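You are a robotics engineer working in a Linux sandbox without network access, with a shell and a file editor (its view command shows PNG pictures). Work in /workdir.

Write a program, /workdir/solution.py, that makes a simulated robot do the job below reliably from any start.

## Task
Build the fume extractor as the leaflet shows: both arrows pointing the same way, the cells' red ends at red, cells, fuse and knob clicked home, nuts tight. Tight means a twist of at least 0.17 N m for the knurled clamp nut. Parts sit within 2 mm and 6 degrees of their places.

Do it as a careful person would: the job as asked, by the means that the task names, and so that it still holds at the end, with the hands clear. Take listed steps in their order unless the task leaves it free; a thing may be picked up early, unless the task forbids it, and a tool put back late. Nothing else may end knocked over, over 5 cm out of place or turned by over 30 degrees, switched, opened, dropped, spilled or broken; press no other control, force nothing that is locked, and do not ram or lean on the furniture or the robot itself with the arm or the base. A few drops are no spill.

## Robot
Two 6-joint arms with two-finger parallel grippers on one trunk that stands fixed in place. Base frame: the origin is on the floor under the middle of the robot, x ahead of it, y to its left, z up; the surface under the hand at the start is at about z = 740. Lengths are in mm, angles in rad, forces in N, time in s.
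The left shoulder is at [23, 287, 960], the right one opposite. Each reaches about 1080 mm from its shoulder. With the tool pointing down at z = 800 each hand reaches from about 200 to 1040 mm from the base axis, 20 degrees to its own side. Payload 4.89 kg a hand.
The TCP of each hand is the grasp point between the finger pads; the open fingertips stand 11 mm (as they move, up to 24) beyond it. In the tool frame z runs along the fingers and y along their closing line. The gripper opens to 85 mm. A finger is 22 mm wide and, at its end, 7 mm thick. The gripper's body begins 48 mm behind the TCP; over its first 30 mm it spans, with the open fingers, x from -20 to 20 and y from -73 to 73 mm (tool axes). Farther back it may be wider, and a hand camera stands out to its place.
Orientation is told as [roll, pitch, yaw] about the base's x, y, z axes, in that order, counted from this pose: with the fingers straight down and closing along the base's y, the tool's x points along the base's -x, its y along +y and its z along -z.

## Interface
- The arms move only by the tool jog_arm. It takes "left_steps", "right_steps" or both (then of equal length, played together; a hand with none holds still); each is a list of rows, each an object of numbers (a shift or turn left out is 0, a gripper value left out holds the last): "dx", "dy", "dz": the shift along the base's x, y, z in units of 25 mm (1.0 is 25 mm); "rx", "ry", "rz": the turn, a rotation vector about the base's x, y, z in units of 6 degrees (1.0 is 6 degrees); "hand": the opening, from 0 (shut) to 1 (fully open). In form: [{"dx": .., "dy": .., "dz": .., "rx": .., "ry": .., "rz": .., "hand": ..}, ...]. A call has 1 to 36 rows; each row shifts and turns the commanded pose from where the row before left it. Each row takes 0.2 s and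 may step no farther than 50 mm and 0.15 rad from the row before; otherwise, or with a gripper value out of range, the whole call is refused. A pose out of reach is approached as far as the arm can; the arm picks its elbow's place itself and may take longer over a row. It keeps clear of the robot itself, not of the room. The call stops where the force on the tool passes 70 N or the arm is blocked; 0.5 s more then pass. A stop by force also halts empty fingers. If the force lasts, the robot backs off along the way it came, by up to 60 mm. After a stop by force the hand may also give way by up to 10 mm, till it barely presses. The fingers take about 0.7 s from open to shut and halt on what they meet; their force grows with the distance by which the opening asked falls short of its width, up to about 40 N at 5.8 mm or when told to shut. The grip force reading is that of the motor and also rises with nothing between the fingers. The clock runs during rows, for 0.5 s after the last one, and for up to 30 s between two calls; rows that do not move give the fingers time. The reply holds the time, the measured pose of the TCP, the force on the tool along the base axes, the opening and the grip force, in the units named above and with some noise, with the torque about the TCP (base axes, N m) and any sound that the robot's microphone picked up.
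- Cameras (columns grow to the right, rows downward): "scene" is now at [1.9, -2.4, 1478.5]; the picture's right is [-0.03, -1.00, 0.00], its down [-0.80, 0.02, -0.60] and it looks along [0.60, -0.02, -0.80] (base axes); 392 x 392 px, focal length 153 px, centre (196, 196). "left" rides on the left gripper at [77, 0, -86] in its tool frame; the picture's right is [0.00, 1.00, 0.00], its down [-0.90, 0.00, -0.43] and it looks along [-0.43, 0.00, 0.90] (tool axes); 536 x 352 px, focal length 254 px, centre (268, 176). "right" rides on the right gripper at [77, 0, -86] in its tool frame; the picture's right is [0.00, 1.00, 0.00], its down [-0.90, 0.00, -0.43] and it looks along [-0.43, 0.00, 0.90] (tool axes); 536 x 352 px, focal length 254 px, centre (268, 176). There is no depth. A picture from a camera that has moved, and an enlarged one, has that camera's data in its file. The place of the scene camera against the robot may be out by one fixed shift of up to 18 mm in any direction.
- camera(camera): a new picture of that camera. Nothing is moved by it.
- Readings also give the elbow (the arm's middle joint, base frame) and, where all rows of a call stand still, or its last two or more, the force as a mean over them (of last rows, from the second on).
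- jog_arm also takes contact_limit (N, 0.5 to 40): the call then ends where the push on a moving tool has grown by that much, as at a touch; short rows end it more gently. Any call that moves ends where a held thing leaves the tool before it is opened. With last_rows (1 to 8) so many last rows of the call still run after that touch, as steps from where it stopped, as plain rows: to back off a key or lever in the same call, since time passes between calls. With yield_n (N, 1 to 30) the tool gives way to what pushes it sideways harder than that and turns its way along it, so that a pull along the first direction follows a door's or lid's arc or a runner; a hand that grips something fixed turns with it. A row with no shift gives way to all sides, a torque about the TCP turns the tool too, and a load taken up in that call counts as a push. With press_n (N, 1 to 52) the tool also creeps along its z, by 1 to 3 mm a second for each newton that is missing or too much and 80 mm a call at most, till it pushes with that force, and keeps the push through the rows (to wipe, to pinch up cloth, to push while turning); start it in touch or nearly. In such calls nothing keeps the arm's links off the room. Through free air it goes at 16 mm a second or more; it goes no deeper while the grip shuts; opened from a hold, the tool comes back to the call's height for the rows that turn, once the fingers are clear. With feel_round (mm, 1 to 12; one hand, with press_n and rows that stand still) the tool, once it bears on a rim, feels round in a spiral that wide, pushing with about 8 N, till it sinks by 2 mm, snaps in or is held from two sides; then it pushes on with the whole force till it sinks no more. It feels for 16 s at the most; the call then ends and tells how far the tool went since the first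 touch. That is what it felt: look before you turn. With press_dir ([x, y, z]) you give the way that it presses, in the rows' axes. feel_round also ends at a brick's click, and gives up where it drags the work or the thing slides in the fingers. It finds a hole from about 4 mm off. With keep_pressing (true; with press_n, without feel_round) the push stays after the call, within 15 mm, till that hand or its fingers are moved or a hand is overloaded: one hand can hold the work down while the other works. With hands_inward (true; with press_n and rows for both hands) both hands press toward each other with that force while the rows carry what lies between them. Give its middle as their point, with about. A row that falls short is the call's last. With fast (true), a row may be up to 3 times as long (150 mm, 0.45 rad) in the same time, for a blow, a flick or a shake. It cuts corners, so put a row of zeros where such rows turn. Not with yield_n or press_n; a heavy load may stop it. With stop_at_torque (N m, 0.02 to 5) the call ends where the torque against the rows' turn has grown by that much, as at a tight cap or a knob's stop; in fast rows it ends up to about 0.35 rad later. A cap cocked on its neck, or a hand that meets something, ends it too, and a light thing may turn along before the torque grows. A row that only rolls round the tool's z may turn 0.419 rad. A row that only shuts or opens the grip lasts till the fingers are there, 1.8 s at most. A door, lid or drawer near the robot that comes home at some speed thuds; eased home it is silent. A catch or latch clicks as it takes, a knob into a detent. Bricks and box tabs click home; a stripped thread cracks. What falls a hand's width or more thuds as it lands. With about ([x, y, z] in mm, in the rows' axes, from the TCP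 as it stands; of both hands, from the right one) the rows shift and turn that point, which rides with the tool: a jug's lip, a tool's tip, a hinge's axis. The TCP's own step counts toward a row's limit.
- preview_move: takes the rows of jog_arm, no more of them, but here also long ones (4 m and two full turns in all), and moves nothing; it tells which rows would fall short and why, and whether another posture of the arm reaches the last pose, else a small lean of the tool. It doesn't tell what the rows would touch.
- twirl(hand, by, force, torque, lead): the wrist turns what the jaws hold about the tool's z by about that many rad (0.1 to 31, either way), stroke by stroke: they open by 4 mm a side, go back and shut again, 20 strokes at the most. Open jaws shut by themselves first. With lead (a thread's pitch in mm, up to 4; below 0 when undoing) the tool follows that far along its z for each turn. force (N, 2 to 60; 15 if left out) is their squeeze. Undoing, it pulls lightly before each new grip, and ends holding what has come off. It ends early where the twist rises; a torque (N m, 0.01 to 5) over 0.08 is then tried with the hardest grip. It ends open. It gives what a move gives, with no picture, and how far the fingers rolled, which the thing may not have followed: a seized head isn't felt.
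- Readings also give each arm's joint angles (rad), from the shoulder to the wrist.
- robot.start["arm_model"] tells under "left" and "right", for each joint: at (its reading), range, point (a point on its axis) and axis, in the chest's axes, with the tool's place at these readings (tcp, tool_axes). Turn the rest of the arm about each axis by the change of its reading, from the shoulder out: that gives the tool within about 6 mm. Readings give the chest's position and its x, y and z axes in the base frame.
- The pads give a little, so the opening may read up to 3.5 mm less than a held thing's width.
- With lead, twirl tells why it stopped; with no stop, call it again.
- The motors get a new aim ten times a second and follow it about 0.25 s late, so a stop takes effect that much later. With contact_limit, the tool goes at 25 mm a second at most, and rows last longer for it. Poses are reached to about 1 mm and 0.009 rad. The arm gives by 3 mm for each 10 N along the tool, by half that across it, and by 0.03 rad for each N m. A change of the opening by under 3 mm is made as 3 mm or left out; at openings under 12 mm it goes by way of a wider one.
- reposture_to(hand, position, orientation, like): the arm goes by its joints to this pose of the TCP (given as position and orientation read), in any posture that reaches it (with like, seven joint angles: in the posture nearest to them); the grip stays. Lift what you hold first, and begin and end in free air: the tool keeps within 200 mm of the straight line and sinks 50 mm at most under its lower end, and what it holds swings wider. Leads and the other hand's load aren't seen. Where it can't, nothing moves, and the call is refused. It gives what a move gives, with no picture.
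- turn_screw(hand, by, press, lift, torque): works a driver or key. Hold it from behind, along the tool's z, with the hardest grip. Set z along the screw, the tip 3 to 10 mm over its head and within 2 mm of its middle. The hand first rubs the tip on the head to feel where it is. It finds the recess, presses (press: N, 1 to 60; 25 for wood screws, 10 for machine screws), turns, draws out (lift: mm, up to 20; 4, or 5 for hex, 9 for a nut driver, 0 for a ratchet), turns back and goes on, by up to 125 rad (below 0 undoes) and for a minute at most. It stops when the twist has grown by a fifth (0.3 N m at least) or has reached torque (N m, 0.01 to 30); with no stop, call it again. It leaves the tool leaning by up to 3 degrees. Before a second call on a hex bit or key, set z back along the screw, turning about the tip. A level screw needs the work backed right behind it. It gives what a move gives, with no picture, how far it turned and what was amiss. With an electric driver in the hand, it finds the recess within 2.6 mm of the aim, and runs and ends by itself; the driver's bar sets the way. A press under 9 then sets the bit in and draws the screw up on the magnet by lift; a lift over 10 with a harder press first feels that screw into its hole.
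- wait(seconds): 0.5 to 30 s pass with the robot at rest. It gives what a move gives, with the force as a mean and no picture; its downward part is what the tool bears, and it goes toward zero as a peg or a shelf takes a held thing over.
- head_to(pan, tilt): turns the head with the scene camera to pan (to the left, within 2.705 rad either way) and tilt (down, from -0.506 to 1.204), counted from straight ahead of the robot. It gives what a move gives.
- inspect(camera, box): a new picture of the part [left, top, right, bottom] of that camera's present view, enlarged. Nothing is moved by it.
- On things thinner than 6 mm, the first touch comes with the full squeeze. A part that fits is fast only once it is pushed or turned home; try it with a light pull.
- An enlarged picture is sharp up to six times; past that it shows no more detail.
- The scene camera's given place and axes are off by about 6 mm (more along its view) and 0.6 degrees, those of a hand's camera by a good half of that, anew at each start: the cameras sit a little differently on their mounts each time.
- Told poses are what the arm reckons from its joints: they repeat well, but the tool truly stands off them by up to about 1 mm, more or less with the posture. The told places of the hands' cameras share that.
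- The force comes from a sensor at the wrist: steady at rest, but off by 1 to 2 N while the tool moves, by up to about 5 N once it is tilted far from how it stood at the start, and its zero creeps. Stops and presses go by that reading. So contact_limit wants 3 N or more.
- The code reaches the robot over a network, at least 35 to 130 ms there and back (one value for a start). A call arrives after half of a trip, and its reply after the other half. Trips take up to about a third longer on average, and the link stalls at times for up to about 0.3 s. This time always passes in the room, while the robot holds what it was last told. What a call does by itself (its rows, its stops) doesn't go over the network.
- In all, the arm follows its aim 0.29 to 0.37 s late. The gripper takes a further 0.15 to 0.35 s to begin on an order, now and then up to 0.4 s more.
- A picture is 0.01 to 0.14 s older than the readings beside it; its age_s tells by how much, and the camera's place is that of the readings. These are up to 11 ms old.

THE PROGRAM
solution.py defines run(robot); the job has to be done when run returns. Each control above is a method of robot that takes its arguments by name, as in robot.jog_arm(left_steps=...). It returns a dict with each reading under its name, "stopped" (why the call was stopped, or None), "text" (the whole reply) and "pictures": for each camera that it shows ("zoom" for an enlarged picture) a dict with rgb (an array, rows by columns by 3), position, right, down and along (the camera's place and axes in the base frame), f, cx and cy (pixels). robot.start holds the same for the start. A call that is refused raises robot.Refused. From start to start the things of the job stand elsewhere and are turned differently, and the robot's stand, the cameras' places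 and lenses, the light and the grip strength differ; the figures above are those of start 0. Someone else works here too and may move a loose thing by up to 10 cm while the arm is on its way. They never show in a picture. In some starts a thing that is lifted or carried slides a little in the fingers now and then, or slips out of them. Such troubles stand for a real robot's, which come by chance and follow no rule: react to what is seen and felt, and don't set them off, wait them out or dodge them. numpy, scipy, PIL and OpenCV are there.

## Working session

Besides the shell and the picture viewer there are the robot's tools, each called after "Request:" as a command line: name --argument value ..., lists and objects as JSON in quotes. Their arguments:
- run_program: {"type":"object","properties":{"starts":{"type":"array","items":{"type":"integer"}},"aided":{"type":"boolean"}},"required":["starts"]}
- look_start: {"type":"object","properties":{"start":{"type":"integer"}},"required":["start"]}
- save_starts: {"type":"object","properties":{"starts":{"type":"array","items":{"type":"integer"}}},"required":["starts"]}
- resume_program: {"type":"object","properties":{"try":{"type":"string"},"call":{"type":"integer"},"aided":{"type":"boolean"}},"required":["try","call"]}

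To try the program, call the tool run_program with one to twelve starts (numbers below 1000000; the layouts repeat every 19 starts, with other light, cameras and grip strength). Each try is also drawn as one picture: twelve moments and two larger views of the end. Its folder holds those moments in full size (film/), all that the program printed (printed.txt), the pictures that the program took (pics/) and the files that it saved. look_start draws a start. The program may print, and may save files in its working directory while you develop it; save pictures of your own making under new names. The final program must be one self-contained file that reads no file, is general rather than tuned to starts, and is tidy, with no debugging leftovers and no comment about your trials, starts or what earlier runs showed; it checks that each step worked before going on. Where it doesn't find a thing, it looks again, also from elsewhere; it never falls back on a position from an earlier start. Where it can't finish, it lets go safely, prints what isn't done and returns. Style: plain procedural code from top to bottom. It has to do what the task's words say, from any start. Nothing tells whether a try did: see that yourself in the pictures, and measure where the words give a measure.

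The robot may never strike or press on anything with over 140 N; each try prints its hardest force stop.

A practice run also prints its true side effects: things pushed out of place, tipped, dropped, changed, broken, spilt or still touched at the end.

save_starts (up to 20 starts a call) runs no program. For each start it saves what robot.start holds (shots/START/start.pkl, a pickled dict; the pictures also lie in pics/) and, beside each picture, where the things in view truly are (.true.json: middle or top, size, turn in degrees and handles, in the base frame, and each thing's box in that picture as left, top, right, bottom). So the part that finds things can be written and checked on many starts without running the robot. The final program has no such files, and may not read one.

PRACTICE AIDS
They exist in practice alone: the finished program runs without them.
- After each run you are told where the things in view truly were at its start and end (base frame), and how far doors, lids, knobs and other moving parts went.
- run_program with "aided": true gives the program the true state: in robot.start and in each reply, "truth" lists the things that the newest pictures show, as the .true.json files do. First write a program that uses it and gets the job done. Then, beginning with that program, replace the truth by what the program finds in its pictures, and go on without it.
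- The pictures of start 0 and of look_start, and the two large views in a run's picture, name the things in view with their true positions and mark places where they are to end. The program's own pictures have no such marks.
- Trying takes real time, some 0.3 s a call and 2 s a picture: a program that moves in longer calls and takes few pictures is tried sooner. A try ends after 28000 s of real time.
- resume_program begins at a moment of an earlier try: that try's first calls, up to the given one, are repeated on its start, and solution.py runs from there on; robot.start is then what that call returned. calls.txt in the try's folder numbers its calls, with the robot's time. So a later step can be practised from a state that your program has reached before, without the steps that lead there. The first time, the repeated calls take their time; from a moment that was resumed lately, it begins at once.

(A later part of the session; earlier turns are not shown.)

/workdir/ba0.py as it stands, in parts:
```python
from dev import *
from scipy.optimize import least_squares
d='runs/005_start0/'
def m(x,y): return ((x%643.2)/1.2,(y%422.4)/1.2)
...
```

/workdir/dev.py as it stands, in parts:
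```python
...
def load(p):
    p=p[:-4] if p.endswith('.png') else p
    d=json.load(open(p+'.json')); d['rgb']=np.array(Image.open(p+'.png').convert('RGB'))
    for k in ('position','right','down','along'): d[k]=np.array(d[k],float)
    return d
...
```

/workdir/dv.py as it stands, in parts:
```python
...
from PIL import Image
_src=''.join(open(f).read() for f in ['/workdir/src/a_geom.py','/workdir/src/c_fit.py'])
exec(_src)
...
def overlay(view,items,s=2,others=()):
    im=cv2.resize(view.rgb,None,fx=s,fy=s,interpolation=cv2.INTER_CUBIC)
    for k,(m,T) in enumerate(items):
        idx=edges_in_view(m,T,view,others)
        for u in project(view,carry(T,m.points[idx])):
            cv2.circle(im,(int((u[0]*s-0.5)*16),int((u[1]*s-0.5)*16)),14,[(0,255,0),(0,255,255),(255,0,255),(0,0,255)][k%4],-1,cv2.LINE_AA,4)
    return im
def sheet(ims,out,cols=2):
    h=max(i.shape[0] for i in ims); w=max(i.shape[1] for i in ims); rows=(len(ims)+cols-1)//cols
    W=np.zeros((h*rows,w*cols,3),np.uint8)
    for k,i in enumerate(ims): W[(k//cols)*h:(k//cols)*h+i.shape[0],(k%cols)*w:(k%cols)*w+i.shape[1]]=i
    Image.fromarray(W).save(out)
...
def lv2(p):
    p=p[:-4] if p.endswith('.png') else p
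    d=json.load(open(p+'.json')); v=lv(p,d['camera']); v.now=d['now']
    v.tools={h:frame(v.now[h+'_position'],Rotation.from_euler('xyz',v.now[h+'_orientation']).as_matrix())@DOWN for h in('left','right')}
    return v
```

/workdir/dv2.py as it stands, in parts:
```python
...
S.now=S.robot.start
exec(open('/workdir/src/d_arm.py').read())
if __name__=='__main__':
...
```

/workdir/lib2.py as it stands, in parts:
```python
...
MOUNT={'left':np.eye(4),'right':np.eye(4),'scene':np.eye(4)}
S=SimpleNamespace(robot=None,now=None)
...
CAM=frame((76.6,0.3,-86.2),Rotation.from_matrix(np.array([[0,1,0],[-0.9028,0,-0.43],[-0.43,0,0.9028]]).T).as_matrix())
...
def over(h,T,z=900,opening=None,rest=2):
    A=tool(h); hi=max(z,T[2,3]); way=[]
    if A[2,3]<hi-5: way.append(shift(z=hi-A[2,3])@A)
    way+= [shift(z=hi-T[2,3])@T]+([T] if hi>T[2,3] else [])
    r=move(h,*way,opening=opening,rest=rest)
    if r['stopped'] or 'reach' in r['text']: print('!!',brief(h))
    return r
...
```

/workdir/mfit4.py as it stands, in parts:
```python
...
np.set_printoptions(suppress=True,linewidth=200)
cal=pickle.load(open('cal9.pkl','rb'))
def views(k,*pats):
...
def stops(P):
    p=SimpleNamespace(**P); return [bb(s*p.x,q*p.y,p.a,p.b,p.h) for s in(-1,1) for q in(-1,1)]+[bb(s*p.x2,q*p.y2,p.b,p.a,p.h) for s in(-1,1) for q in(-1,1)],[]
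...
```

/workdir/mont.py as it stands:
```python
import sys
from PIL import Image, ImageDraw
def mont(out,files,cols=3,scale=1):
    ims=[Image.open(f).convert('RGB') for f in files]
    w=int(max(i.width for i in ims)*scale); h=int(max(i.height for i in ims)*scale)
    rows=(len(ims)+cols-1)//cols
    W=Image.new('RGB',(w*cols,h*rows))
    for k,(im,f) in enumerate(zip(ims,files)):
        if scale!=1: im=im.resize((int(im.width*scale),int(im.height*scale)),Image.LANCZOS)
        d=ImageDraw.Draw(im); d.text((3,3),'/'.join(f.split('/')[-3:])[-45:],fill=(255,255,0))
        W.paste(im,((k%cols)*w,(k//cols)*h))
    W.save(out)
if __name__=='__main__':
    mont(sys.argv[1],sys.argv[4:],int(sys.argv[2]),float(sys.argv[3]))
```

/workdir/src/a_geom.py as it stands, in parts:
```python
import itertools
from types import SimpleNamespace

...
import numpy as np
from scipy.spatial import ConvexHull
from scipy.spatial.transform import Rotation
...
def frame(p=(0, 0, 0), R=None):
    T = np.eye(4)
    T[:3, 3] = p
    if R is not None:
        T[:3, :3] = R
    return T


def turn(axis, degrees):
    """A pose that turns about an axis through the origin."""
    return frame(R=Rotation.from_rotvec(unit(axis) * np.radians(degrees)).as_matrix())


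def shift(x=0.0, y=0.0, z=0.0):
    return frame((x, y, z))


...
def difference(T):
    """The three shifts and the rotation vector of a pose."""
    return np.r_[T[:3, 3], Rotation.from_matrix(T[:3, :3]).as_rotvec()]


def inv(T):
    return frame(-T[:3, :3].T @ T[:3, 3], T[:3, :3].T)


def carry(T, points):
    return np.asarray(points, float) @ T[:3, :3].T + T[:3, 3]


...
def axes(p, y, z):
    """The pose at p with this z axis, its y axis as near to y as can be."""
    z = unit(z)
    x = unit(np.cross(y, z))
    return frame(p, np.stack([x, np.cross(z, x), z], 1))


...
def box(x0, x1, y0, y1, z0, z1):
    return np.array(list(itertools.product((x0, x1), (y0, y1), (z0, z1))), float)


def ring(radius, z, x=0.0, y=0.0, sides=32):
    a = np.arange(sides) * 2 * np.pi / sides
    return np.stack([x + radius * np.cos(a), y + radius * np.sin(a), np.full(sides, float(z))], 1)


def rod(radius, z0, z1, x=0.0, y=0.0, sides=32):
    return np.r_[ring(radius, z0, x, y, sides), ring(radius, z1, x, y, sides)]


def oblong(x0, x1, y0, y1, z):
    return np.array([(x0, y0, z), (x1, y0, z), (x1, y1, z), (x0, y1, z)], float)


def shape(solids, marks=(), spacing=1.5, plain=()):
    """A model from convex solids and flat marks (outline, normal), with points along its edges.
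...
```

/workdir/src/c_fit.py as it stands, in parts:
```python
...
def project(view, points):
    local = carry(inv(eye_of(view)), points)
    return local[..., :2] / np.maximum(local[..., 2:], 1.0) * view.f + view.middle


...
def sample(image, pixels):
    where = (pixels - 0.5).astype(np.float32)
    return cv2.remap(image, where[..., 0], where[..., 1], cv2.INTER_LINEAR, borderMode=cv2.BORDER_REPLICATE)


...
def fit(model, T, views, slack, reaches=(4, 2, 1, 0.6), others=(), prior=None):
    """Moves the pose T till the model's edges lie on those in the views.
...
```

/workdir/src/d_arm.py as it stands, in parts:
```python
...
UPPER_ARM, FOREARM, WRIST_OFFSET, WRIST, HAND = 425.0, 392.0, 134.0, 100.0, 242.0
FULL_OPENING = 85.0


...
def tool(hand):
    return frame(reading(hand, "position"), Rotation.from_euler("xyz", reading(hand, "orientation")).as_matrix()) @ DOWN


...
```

View /workdir/pics/a.png

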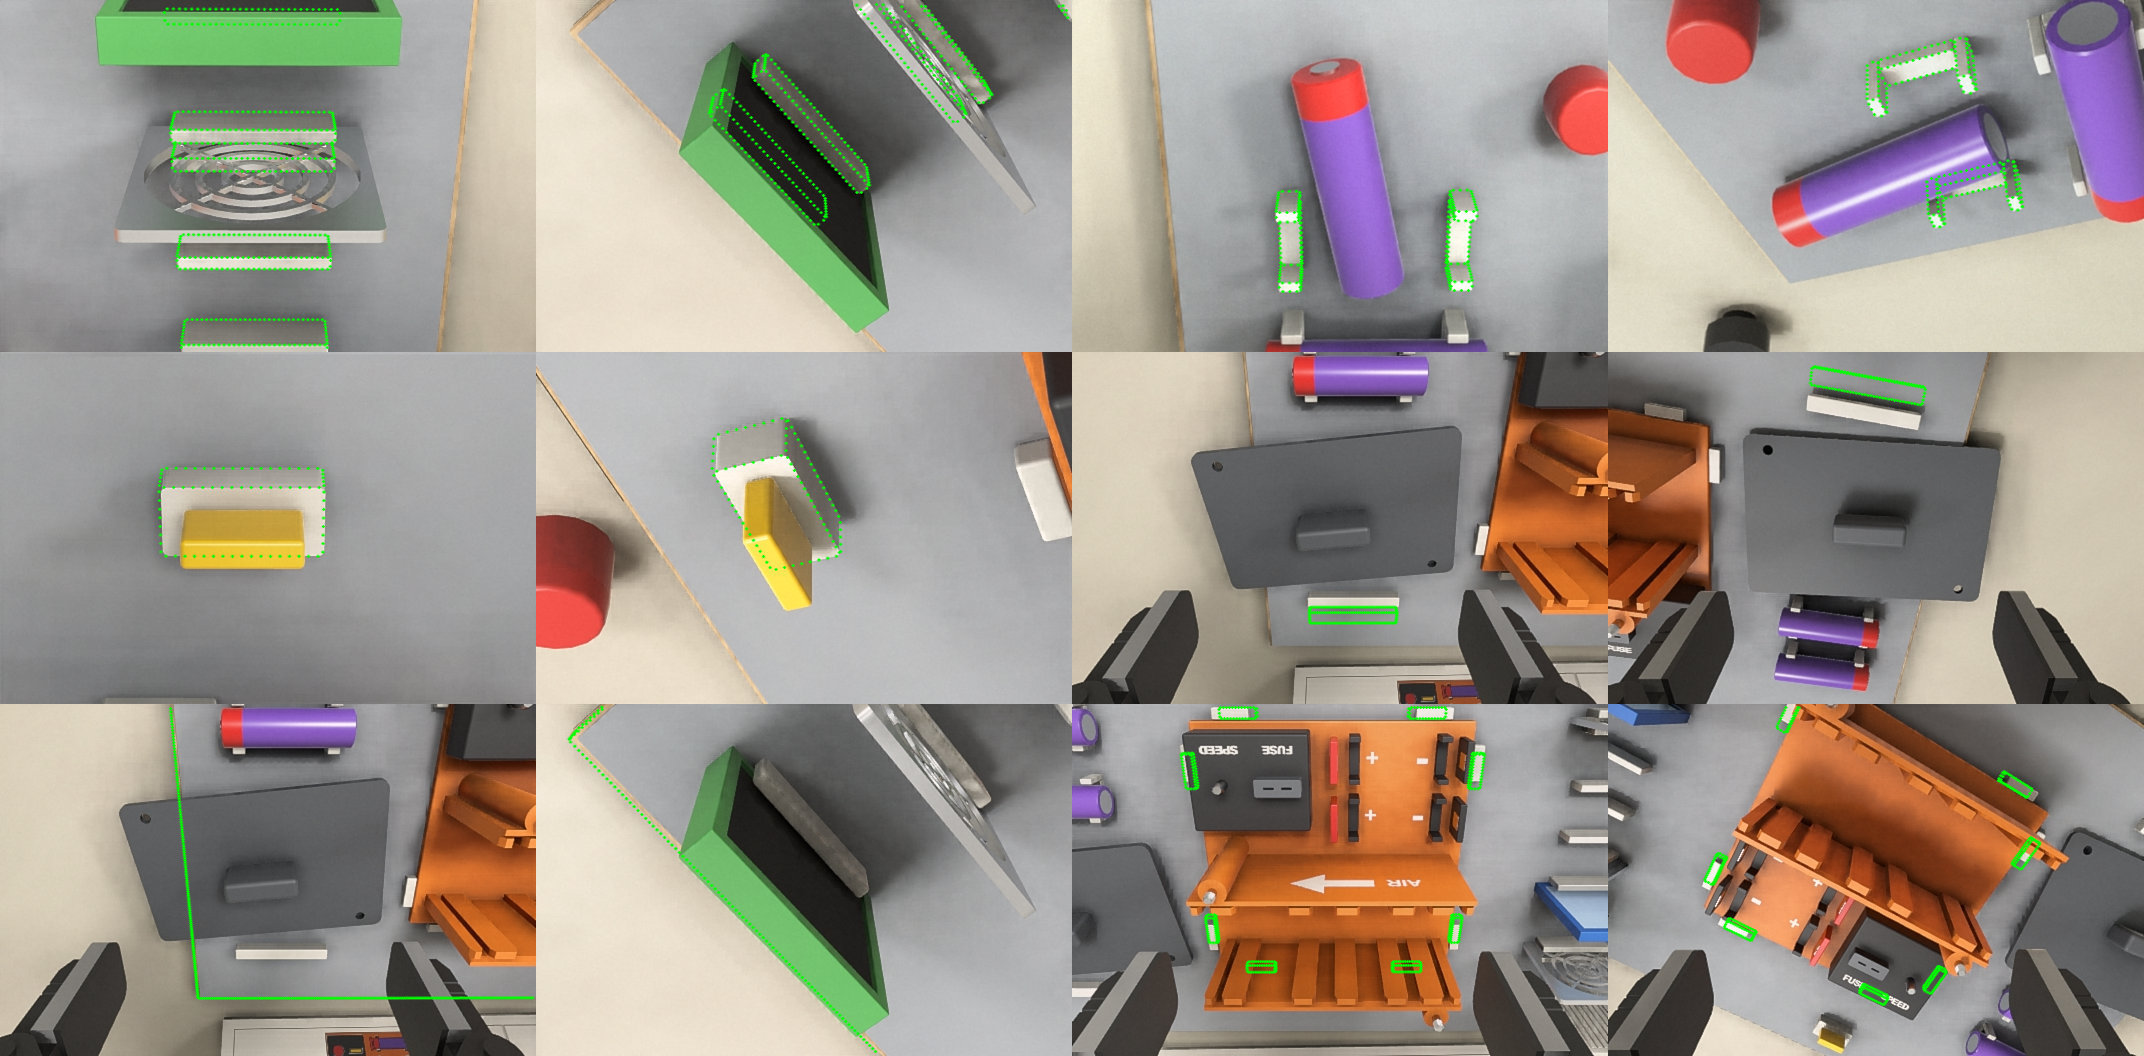

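```bash
cd /workdir && cat > t4.py <<'EOF'
from lib2 import *
for k in range(19):
    S.now=s=pickle.load(open(f'shots/{k}/start.pkl','rb')); o=[]
    for h in('left','right'):
        p=s['pictures'][h]; C=frame(p['position'],Rotation.from_matrix(np.stack([p['right'],p['down'],p['along']],1)).as_matrix())
        d=difference(inv(CAM)@inv(tool(h))@C); o+=[*d[:3],*np.degrees(d[3:])]
    print(k,np.array(o),s['pictures']['scene']['position'],p['rgb'].shape,s['pictures']['scene']['rgb'].shape)
print({k:v for k,v in p.items() if k!='rgb'})
EOF
python3 t4.py; python3 mont.py pics/a.png 5 1 shots/{0,1,2,3,4,5,6,7,8,9,10,11,12,13,14,15,16,17,18}/pics/000_scene.png
```

```text
0 [-0.2   0.09 -0.18 -0.01 -0.05  0.03  0.1  -0.17  0.36 -0.   -0.07  0.02] [   1.9   -2.4 1478.5] (352, 536, 3) (392, 392, 3)
1 [-0.8  -0.28 -0.8  -0.03 -0.    0.01 -0.7  -0.77 -0.25 -0.08 -0.01  0.02] [   8.7   -7.2 1487.4] (352, 536, 3) (392, 392, 3)
2 [ 0.1  -0.37 -0.62 -0.04 -0.07 -0.02  0.15 -0.76 -0.25 -0.04 -0.1   0.09] [   6.5   10.6 1484.8] (352, 536, 3) (392, 392, 3)
3 [ 0.4  -0.51 -0.8  -0.08 -0.03 -0.05  0.45 -0.67 -0.05  0.03 -0.07 -0.08] [  -2.4    4.1 1473.8] (352, 536, 3) (392, 392, 3)
4 [-0.75 -0.46 -0.44  0.06 -0.12  0.01 -0.85 -0.71  0.1   0.08 -0.06  0.03] [  19.2   -1.3 1504.7] (352, 536, 3) (392, 392, 3)
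5 [-0.9  -0.23 -0.44  0.02  0.01 -0.03 -1.   -0.18  0.14  0.04  0.03 -0.03] [  -5.3  -26.3 1475.1] (352, 536, 3) (392, 392, 3)
6 [-0.35  0.45 -0.01 -0.04  0.03 -0.13  0.2   0.46  0.44 -0.03  0.01 -0.09] [   7.2   18.2 1487.3] (352, 536, 3) (392, 392, 3)
7 [-0.5  -0.61  1.04 -0.11 -0.02  0.04 -0.1  -1.07 -0.07 -0.15 -0.01  0.04] [   3.8   -4.7 1480.8] (352, 536, 3) (392, 392, 3)
8 [-0.65 -0.55 -0.48 -0.05 -0.13 -0.06 -0.82 -0.99 -0.03 -0.06 -0.12 -0.05] [   0.2   -3.5 1476.6] (352, 536, 3) (392, 392, 3)
9 [-0.54 -0.64 -0.75 -0.05  0.    0.08 -0.75 -0.67  0.01 -0.01 -0.02  0.09] [   5.     6.2 1482.3] (352, 536, 3) (392, 392, 3)
10 [ 0.1   0.13 -0.27 -0.01  0.   -0.06  0.37  0.1   0.33 -0.06 -0.03 -0.12] [   3.2   -5.  1480.1] (352, 536, 3) (392, 392, 3)
11 [-0.5   0.09  0.04 -0.04 -0.04 -0.03 -0.6  -0.3   0.47 -0.06 -0.02  0.04] [  13.5   -0.9 1494.4] (352, 536, 3) (392, 392, 3)
12 [-0.65 -0.55 -0.48 -0.03  0.06  0.11 -0.9  -0.49  0.1  -0.06  0.09  0.01] [  10.9    2.  1490.3] (352, 536, 3) (392, 392, 3)
13 [ 0.46 -0.5  -0.92  0.06 -0.01  0.02  0.6  -0.59 -0.39  0.01 -0.02 -0.  ] [   6.1    9.7 1484.2] (352, 536, 3) (392, 392, 3)
14 [-0.3  -0.77 -0.48  0.05 -0.03 -0.04 -0.2  -0.58 -0.17  0.08 -0.03 -0.02] [   4.2    3.4 1481.2] (352, 536, 3) (392, 392, 3)
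15 [ 0.43 -0.24 -0.67  0.03 -0.04 -0.13  0.25 -0.85 -0.07  0.02 -0.   -0.04] [   0.2  -28.7 1481.8] (352, 536, 3) (392, 392, 3)
16 [-0.95  0.54  0.03  0.01  0.01 -0.07 -0.67  0.38  1.29  0.07 -0.03  0.05] [  16.6   -6.8 1500.1] (352, 536, 3) (392, 392, 3)
17 [ 0.   -0.42 -0.75  0.06 -0.1   0.09  0.25 -0.8   0.28  0.03 -0.05  0.06] [   3.     6.2 1480. ] (352, 536, 3) (392, 392, 3)
18 [ 0.1   0.45 -0.01 -0.06 -0.03  0.02  0.    0.14  0.18 -0.06 -0.03  0.01] [  17.1   13.7 1502.3] (352, 536, 3) (392, 392, 3)
{'position': array([ 540.7, -202. , 1141.4]), 'right': array([ 0.,  1., -0.]), 'down': array([ 0.9 , -0.  ,  0.43]), 'along': array([ 0.43, -0.  , -0.9 ]), 'f': 253.6, 'cx': 268.0, 'cy': 176.0, 'age_s': 0.112}
```

View /workdir/pics/a.png

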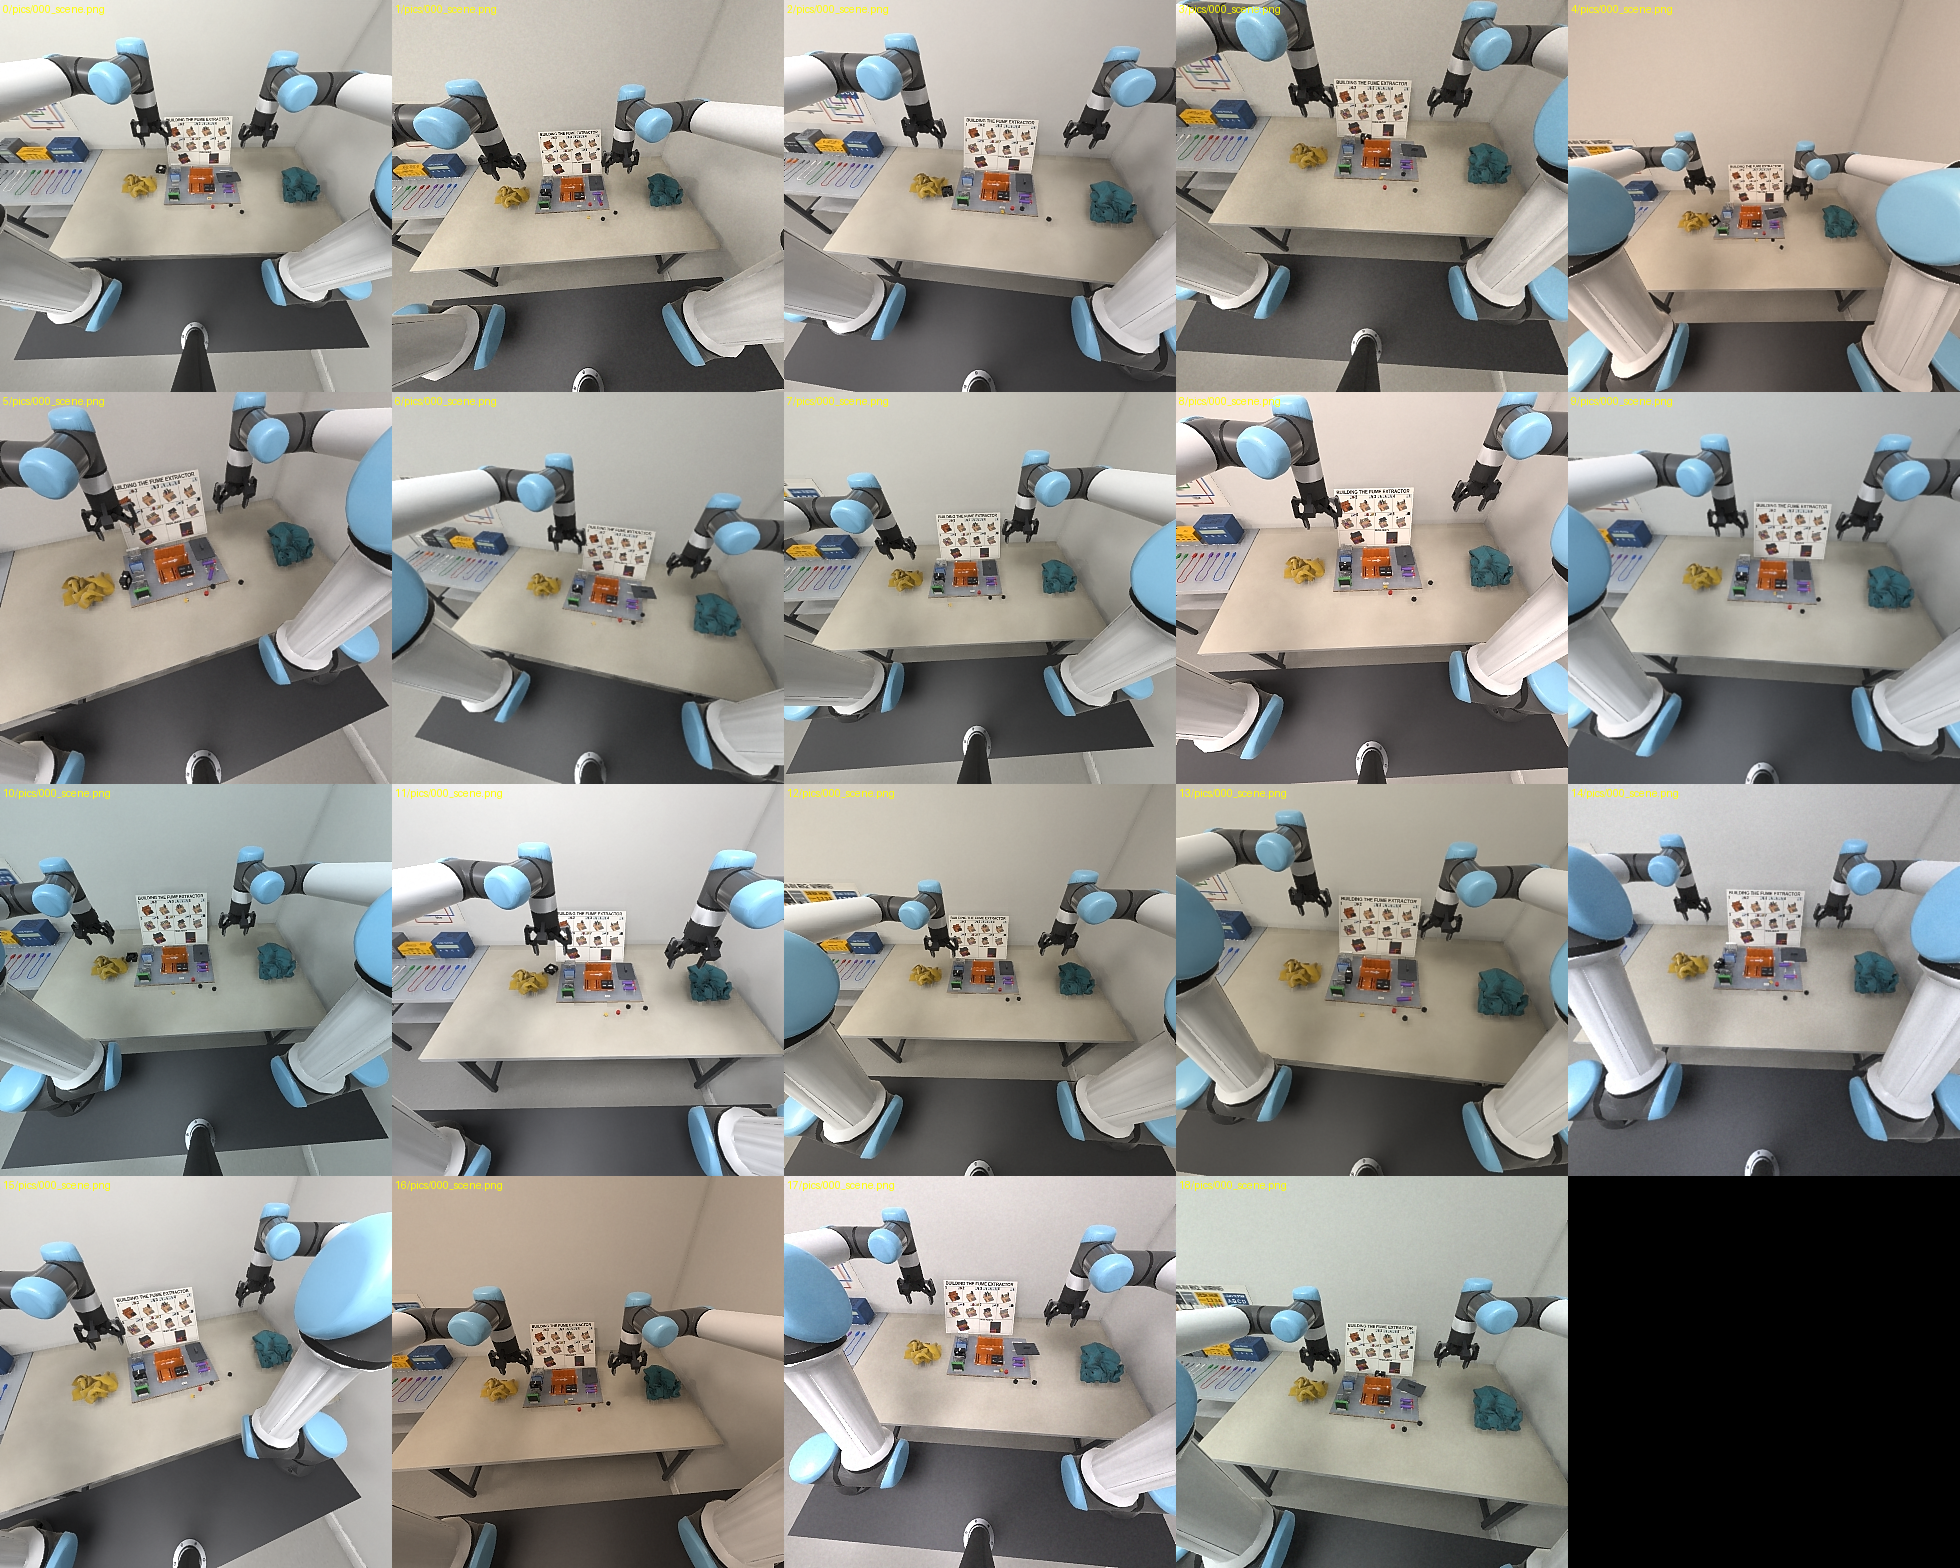

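```bash
cd /workdir && cat > t5.py <<'EOF'
from dv import *
import pickle
cal=pickle.load(open('cal9.pkl','rb'))
def orth(v,T,ex,ey,xr,yr,s=8):
    xs=np.arange(xr[0],xr[1],1/s); ys=np.arange(yr[0],yr[1],1/s); A,B=np.meshgrid(xs,ys)
    im=sample(v.rgb,project(v,carry(T,A[...,None]*ex+B[...,None]*ey))); ov=im.copy()
    for x in range(-300,300,10):
        c=int((x-xr[0])*s); cv2.line(ov,(c,0),(c,9999),(0,255,255),1); cv2.putText(im,str(x),(c+1,12),0,.4,(0,0,0))
        c=int((x-yr[0])*s); cv2.line(ov,(0,c),(9999,c),(0,255,255),1); cv2.putText(im,str(x),(1,c-1),0,.4,(0,0,0))
    return cv2.addWeighted(im,.7,ov,.3,0)
v=lv2('runs/009_start6/housing_0'); v.told=v.told@cal[6][0]
v2=lv2('runs/009_start6/housing_3'); v2.told=v2.told@cal[6][0]
v3=lv2('runs/009_start0/cover7_2'); v3.told=v3.told@cal[0][0]
v4=lv2('runs/009_start10/leaf0'); v4.told=v4.told@cal[10][0]
sheet([orth(v,cal[6][1]@shift(x=-2.4),Y,Z,(-60,60),(0,70)),orth(v2,cal[6][1]@shift(x=-2.4),Y,Z,(-60,60),(0,70)),orth(v3,cal[0][1]@shift(z=8),X,Y,(60,180),(-200,-120)),orth(v4,cal[10][1]@shift(z=-10),Y,X,(-300,300),(-50,300),1.6)],'pics/a.png')
EOF
python3 t5.py
```

```text
(no output)
```

View /workdir/pics/a.png

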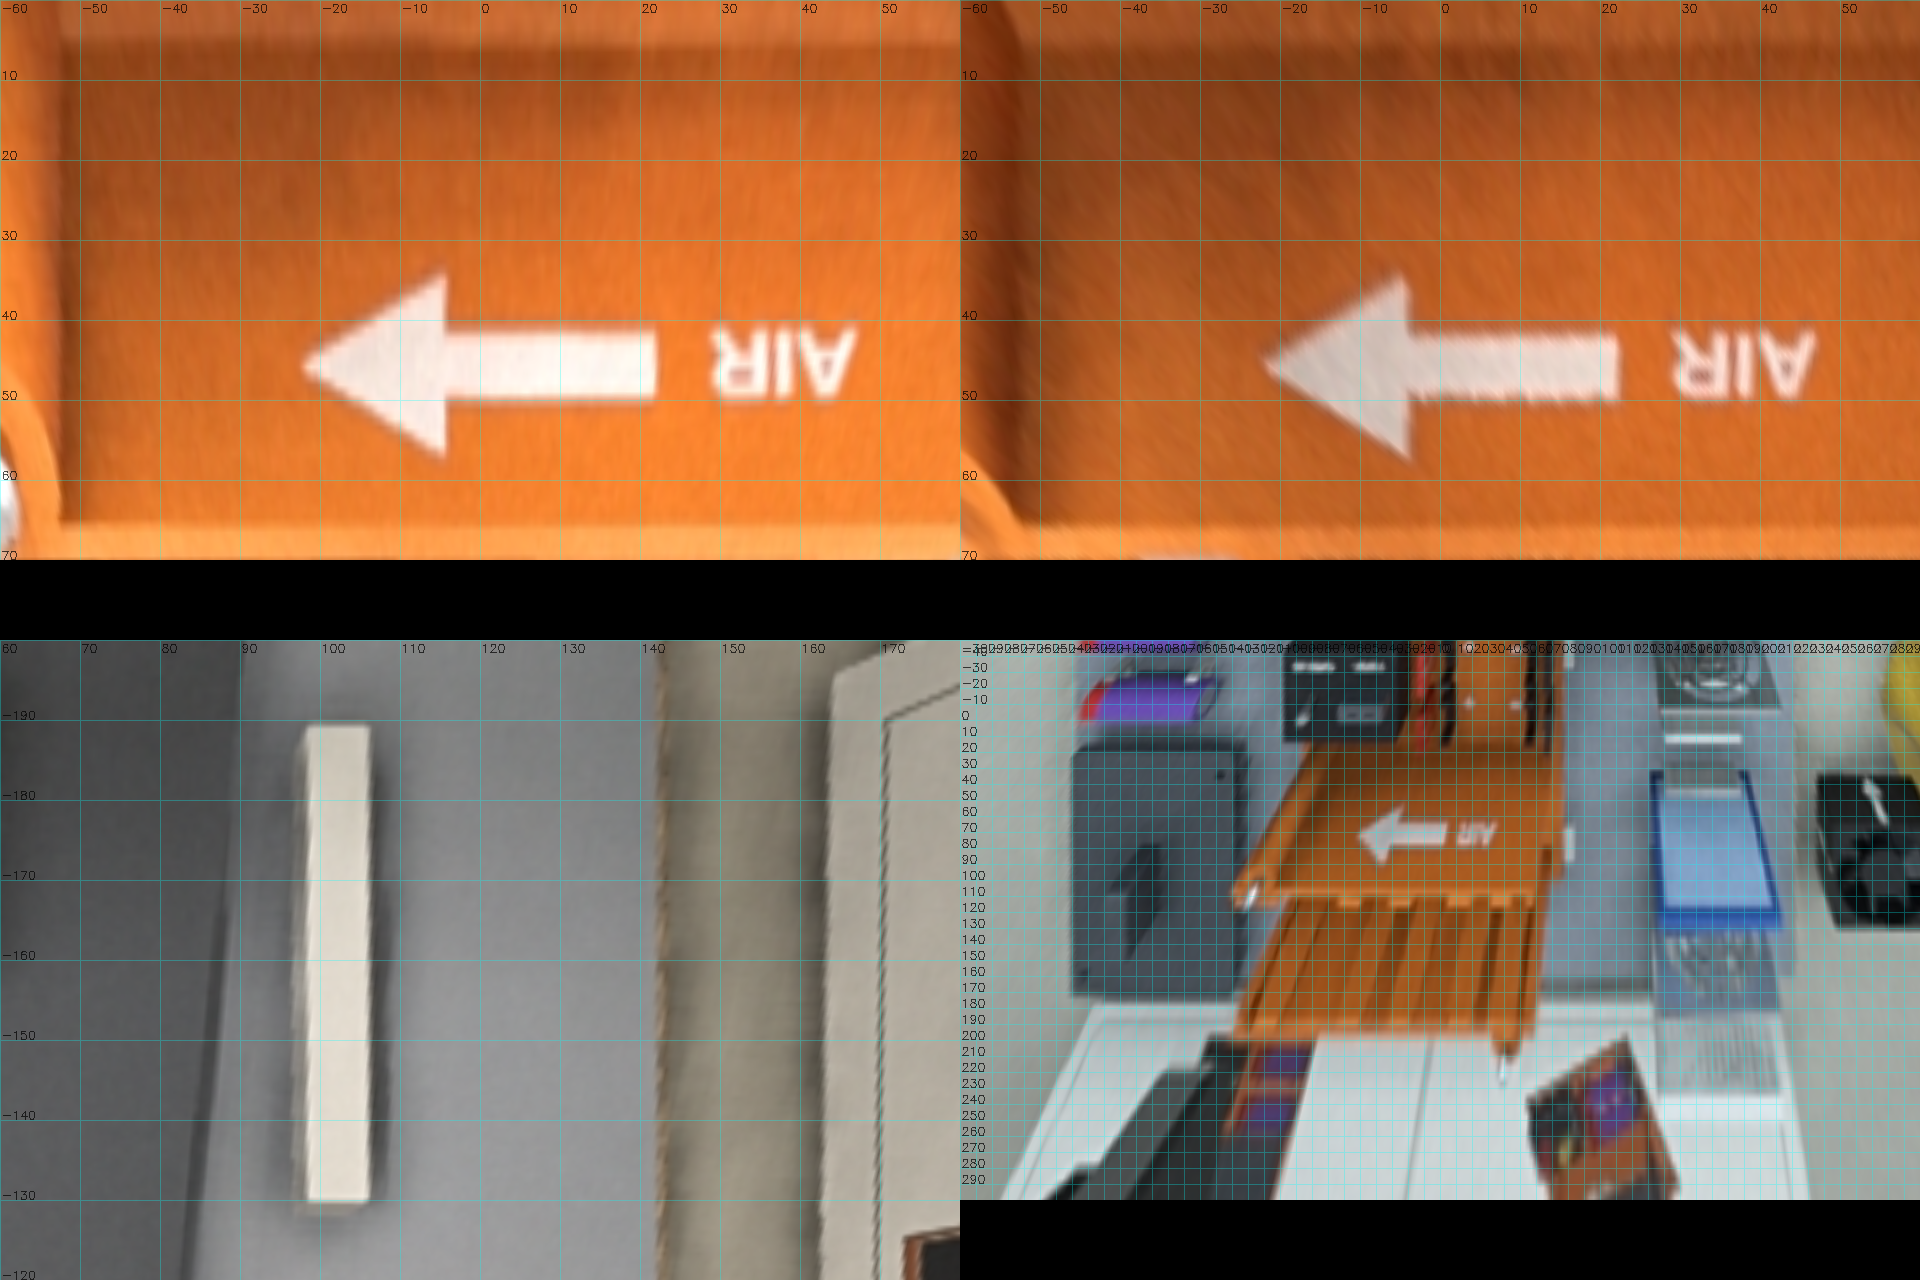

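```bash
cd /workdir && cat >> src/a_geom.py <<'EOF'


def block(x, y, half_x, half_y, height):
    return box(x - half_x, x + half_x, y - half_y, y + half_y, 0, height)


def rounded(half_x, half_y, radius, z0, z1):
    return np.array([(sx * (half_x - radius + radius * np.cos(a)), sy * (half_y - radius + radius * np.sin(a)), z)
                     for sx in (-1, 1) for sy in (-1, 1) for a in np.radians([0, 22.5, 45, 67.5, 90]) for z in (z0, z1)])


def along_y(points):
    """The same shape with its y and z changed over."""
    return np.asarray(points, float)[:, [0, 2, 1]]


def arrow(tail, neck, point, shaft, head, z):
    return np.array([(shaft, tail, z), (shaft, neck, z), (head, neck, z), (0, point, z),
                     (-head, neck, z), (-shaft, neck, z), (-shaft, tail, z)], float)
EOF
cat > src/b_parts.py <<'EOF'


# ---------------------------------------------------------------- the housing and its board
# Housing axes: the origin lies on the board under its middle, x runs from the cells to the duct, the air goes to -y.

DUCT_X, DUCT_TOP, FLOOR, BOARD = 32.0, 64.75, 4.0, 10.0
SLOTS = [(-63.4, 3), (-35.6, 25), (-4.4, 10), (21.4, 14), (45.1, 6), (63.4, 3)]
STUDS = [(-7.4, -57.9), (71.4, 57.9)]
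HOLDERS = [(-28.0, 36.0), (-61.0, 36.0)]
SHAFT, SOCKET = (-50.0, -58.0), (-50.0, -28.0)
RACK = [(-124, 10), (-80, 3), (-30, 25), (22, 6), (66, 3), (112, 14)]
RACK_Y = 160.0


def housing_model():
    solids = [box(-79.7, 80, -77.7, 77.7, 0, FLOOR), box(-75.5, -24.3, -75.5, -12.4, FLOOR, 23.6),
              box(-4.6, 4.6, -12, 12, 23.6, 32) + (*SOCKET, 0), np.r_[rod(3, 23.6, 34.5, *SHAFT, 16), ring(2.3, 35.3, *SHAFT, 16)]]
    ends = [-71.25] + [y + side * (thick / 2 + 0.33) for y, thick in SLOTS for side in (-1, 1)] + [71.25]
    for side in (-1, 1):
        rib, wall, outside = DUCT_X + side * np.array([26.4, 30.4, 34.45])
        solids.append(box(wall, outside, -71.25, 71.25, FLOOR, DUCT_TOP))
        solids += [np.r_[box(rib, wall, a, b, FLOOR, 61.5), oblong(rib, wall, a + 1.6, b - 1.6, 64.55)]
                   for a, b in zip(ends[::2], ends[1::2])]
    for x, y in STUDS:
        solids += [rod(7, FLOOR, DUCT_TOP + 0.2, x, y), rod(2.45, DUCT_TOP, 72.2, x, y, 16)]
    marks = [(carry(shift(-2.45, 0, 45.3) @ turn(Y, -90), arrow(22, -4.2, -22.3, 4.2, 11.5, 0)), -X)]
    marks += [(oblong(-0.55, 0.55, y - 2.7, y + 2.7, 32) + (*SOCKET, 0), Z) for y in (-4.6, 4.6)]
    for x, y in HOLDERS:
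        for side in (-1, 1):
            solids.append(box(x - 10.7, x + 10.7, y + side * 33.35, y + side * 36.85, FLOOR, 22.85))
            solids += [box(x + side * 9.8, x + side * 12.4, y + at - 2.85, y + at + 2.85, FLOOR, 17.6) for at in (-24, 24)]
        marks += [(oblong(x - 3.3, x + 3.3, 21.45, 23.15, FLOOR), Z), (oblong(x - 0.85, x + 0.85, 19, 25.6, FLOOR), Z)]
    return shape(solids, marks, spacing=2.0)


def board_model():
    """The board with its rack, cradles, rests and stops."""
    solids = [box(-152, 148, -220, 220, -BOARD, 0), block(-124, -40, 6, 13, 8)]
    for side in (-1, 1):
        solids += [block(x + side * (thick / 2 + 2.6), RACK_Y, 1.9, 21.8, 13) for x, thick in RACK]
        solids.append(block(66 + side * 36, -160, 4, 30, 8))
        for other in (-1, 1):
            solids += [block(x + other * 11.1, -160 + side * 24, 1.45, 3, 13) for x in (-78, -38)]
            solids += [block(side * 83.6, other * 51, 3, 10, 6), block(side * 52, other * 81.5, 10, 3, 6)]
        solids += [block(x, -160 + side * 24, 9.7, 3, 3.5) for x in (-78, -38)]
    return shape([], plain=solids)


HOUSING, FIXTURES = housing_model(), board_model()
LEAFLET = shape([], plain=[np.r_[oblong(160, 400, -270, 270, -BOARD), oblong(340, 400, -270, 270, 270)]])


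# ---------------------------------------------------------------- the gripper, in the tool's axes

FULL_OPENING, PAD_HALF = 85.0, 11.0
CAMERA = axes((76.6, 0, -86.2), (-0.9028, 0, -0.43), (-0.43, 0, 0.9028))


def fingertip(opening):
    """How far the fingertips stand beyond the TCP."""
    return np.sqrt(57.5 ** 2 - (opening / 2 - 5.7) ** 2) - 33.15


def both_sides(solids):
    return [solid * (1, side, 1) for solid in solids for side in (-1, 1)]


@functools.cache
def gripper(opening):
    """The hand at an opening: its pads as a camera sees them, and its fingers and body as solids."""
    y, z = opening / 2, fingertip(opening)
    outline = [(x, z - 37.3) for x in (-PAD_HALF, PAD_HALF)]
    outline += [(side * (6 + 5 * np.cos(a)), z - 5 + 5 * np.sin(a)) for side in (-1, 1) for a in np.radians([0, 30, 60, 90])]
    pads = [np.array([(u, y + depth, v) for u, v in outline for depth in layer]) for layer in ((0, 1.55), (1.55, 6.6))]
    elbow = 62 + 0.14 * opening
    fingers = [box(-PAD_HALF, PAD_HALF, y, y + 7, z - 37.5, z),
               np.r_[oblong(-7, 7, y + 6, y + 13, z - 6.5), box(-8, 8, y + 3, y + 32, z - 56, z - 44)]]
    links = [np.r_[box(-15, 15, y + 1, y + 14, z - 50, z - 37), box(-20, 20, 8, 21, -82, -66)],
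             np.r_[box(-13, 13, y + 20, y + 33, z - 56, z - 44), box(-17, 17, 40, elbow, -86, -60)]]
    body = [np.r_[oblong(-20, 20, -22, 22, -48), box(-20, 20, -42, 42, -101, -76)], rod(39, -165, -101, sides=16),
            box(-58, -32, -18, 18, -120, -82), box(36, 70, -8, 8, -126, -100),
            np.array([(u, side * 15, v) for u, v in ((63, -94), (87, -82), (99, -105), (77, -115)) for side in (-1, 1)], float)]
    return SimpleNamespace(pads=shape(both_sides(pads), spacing=1.0), fingers=shape(both_sides(fingers), spacing=2.5),
                           body=shape(both_sides(links) + body, spacing=8.0), blind=shape([], plain=both_sides(fingers + links) + body[:1]))
EOF
python3 - <<'EOF'
import re
p='/workdir/src/a_geom.py'; s=open(p).read()
s=s.replace("import itertools\n","import functools\nimport itertools\n").replace("from scipy.spatial import ConvexHull","from scipy.optimize import least_squares\nfrom scipy.spatial import ConvexHull")
open(p,'w').write(s)
p='/workdir/src/d_arm.py'; s=open(p).read(); s=s.replace("FULL_OPENING = 85.0\n",""); open(p,'w').write(s)
EOF
cat > t6.py <<'EOF'
from lib2 import *
t=time.time(); exec(open('src/b_parts.py').read()); print(time.time()-t, len(HOUSING.points))
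t=time.time(); g=gripper(20); print(time.time()-t,len(g.fingers.points),len(g.body.points),fingertip(85),fingertip(60),fingertip(20),fingertip(3)); print(CAMERA,CAM)
import dv
cal=pickle.load(open('cal9.pkl','rb'))
ims=[]
for k in (6,10):
  for i in (0,1,3):
    v=dv.lv2(f'runs/009_start{k}/housing_{i}'); v.told=v.told@cal[k][0]
    t=time.time(); r=fit(HOUSING,cal[k][1],[v],[3,3,3,1,1,1]); print(time.time()-t,r.support,difference(inv(cal[k][1])@r.T),r.doubt)
    if k==6: ims.append(dv.overlay(v,[(HOUSING,r.T)]))
P,M,T=pickle.load(open('h0.pkl','rb')); dv.MOUNT.update(M)
v=dv.lv2('runs/006_start0/g_0_85'); g=gripper(85); ims.append(dv.overlay(v,[(g.fingers,v.tools['left']),(g.body,v.tools['left'])]))
v=dv.lv2('runs/006_start0/g_90_85'); ims.append(dv.overlay(v,[(g.fingers,v.tools['left']),(g.body,v.tools['left'])]))
v=dv.lv2('runs/006_start0/gz_90_18');g=gripper(18); ims.append(dv.overlay(v,[(g.fingers,v.tools['left']),(g.body,v.tools['left'])]))
dv.sheet(ims,'pics/a.png')
EOF
python3 t6.py
```

```text
0.10976290702819824 6880
0.03558540344238281 520 682 11.03155723828666 18.962954243642727 24.188991968816474 24.1964035489585
[[  0.    -0.9   -0.43  76.6 ]
 [  1.     0.     0.     0.  ]
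 [  0.    -0.43   0.9  -86.2 ]
 [  0.     0.     0.     1.  ]] [[  0.    -0.9   -0.43  76.6 ]
 [  1.     0.     0.     0.3 ]
 [  0.    -0.43   0.9  -86.2 ]
 [  0.     0.     0.     1.  ]]
0.08119344711303711 0.737639732470066 [ 0.48 -0.14  0.25  0.   -0.   -0.  ] [0.07 0.05 0.11 0.   0.   0.  ]
0.08379340171813965 0.7378489581590159 [ 0.36 -0.08  0.3  -0.   -0.   -0.  ] [0.05 0.07 0.14 0.   0.   0.  ]
0.08500003814697266 0.70192774795824 [ 0.41 -0.04  0.52 -0.   -0.    0.  ] [0.07 0.07 0.11 0.   0.   0.  ]
0.0795741081237793 0.7475026710170469 [ 0.45  0.04  0.14 -0.   -0.    0.  ] [0.07 0.05 0.11 0.   0.   0.  ]
0.07749414443969727 0.7341466517260716 [ 0.53 -0.05  0.38  0.   -0.   -0.  ] [0.05 0.07 0.14 0.   0.   0.  ]
0.08582758903503418 0.7052601302419469 [ 0.45 -0.12  0.49 -0.   -0.   -0.  ] [0.07 0.07 0.11 0.   0.   0.  ]
```

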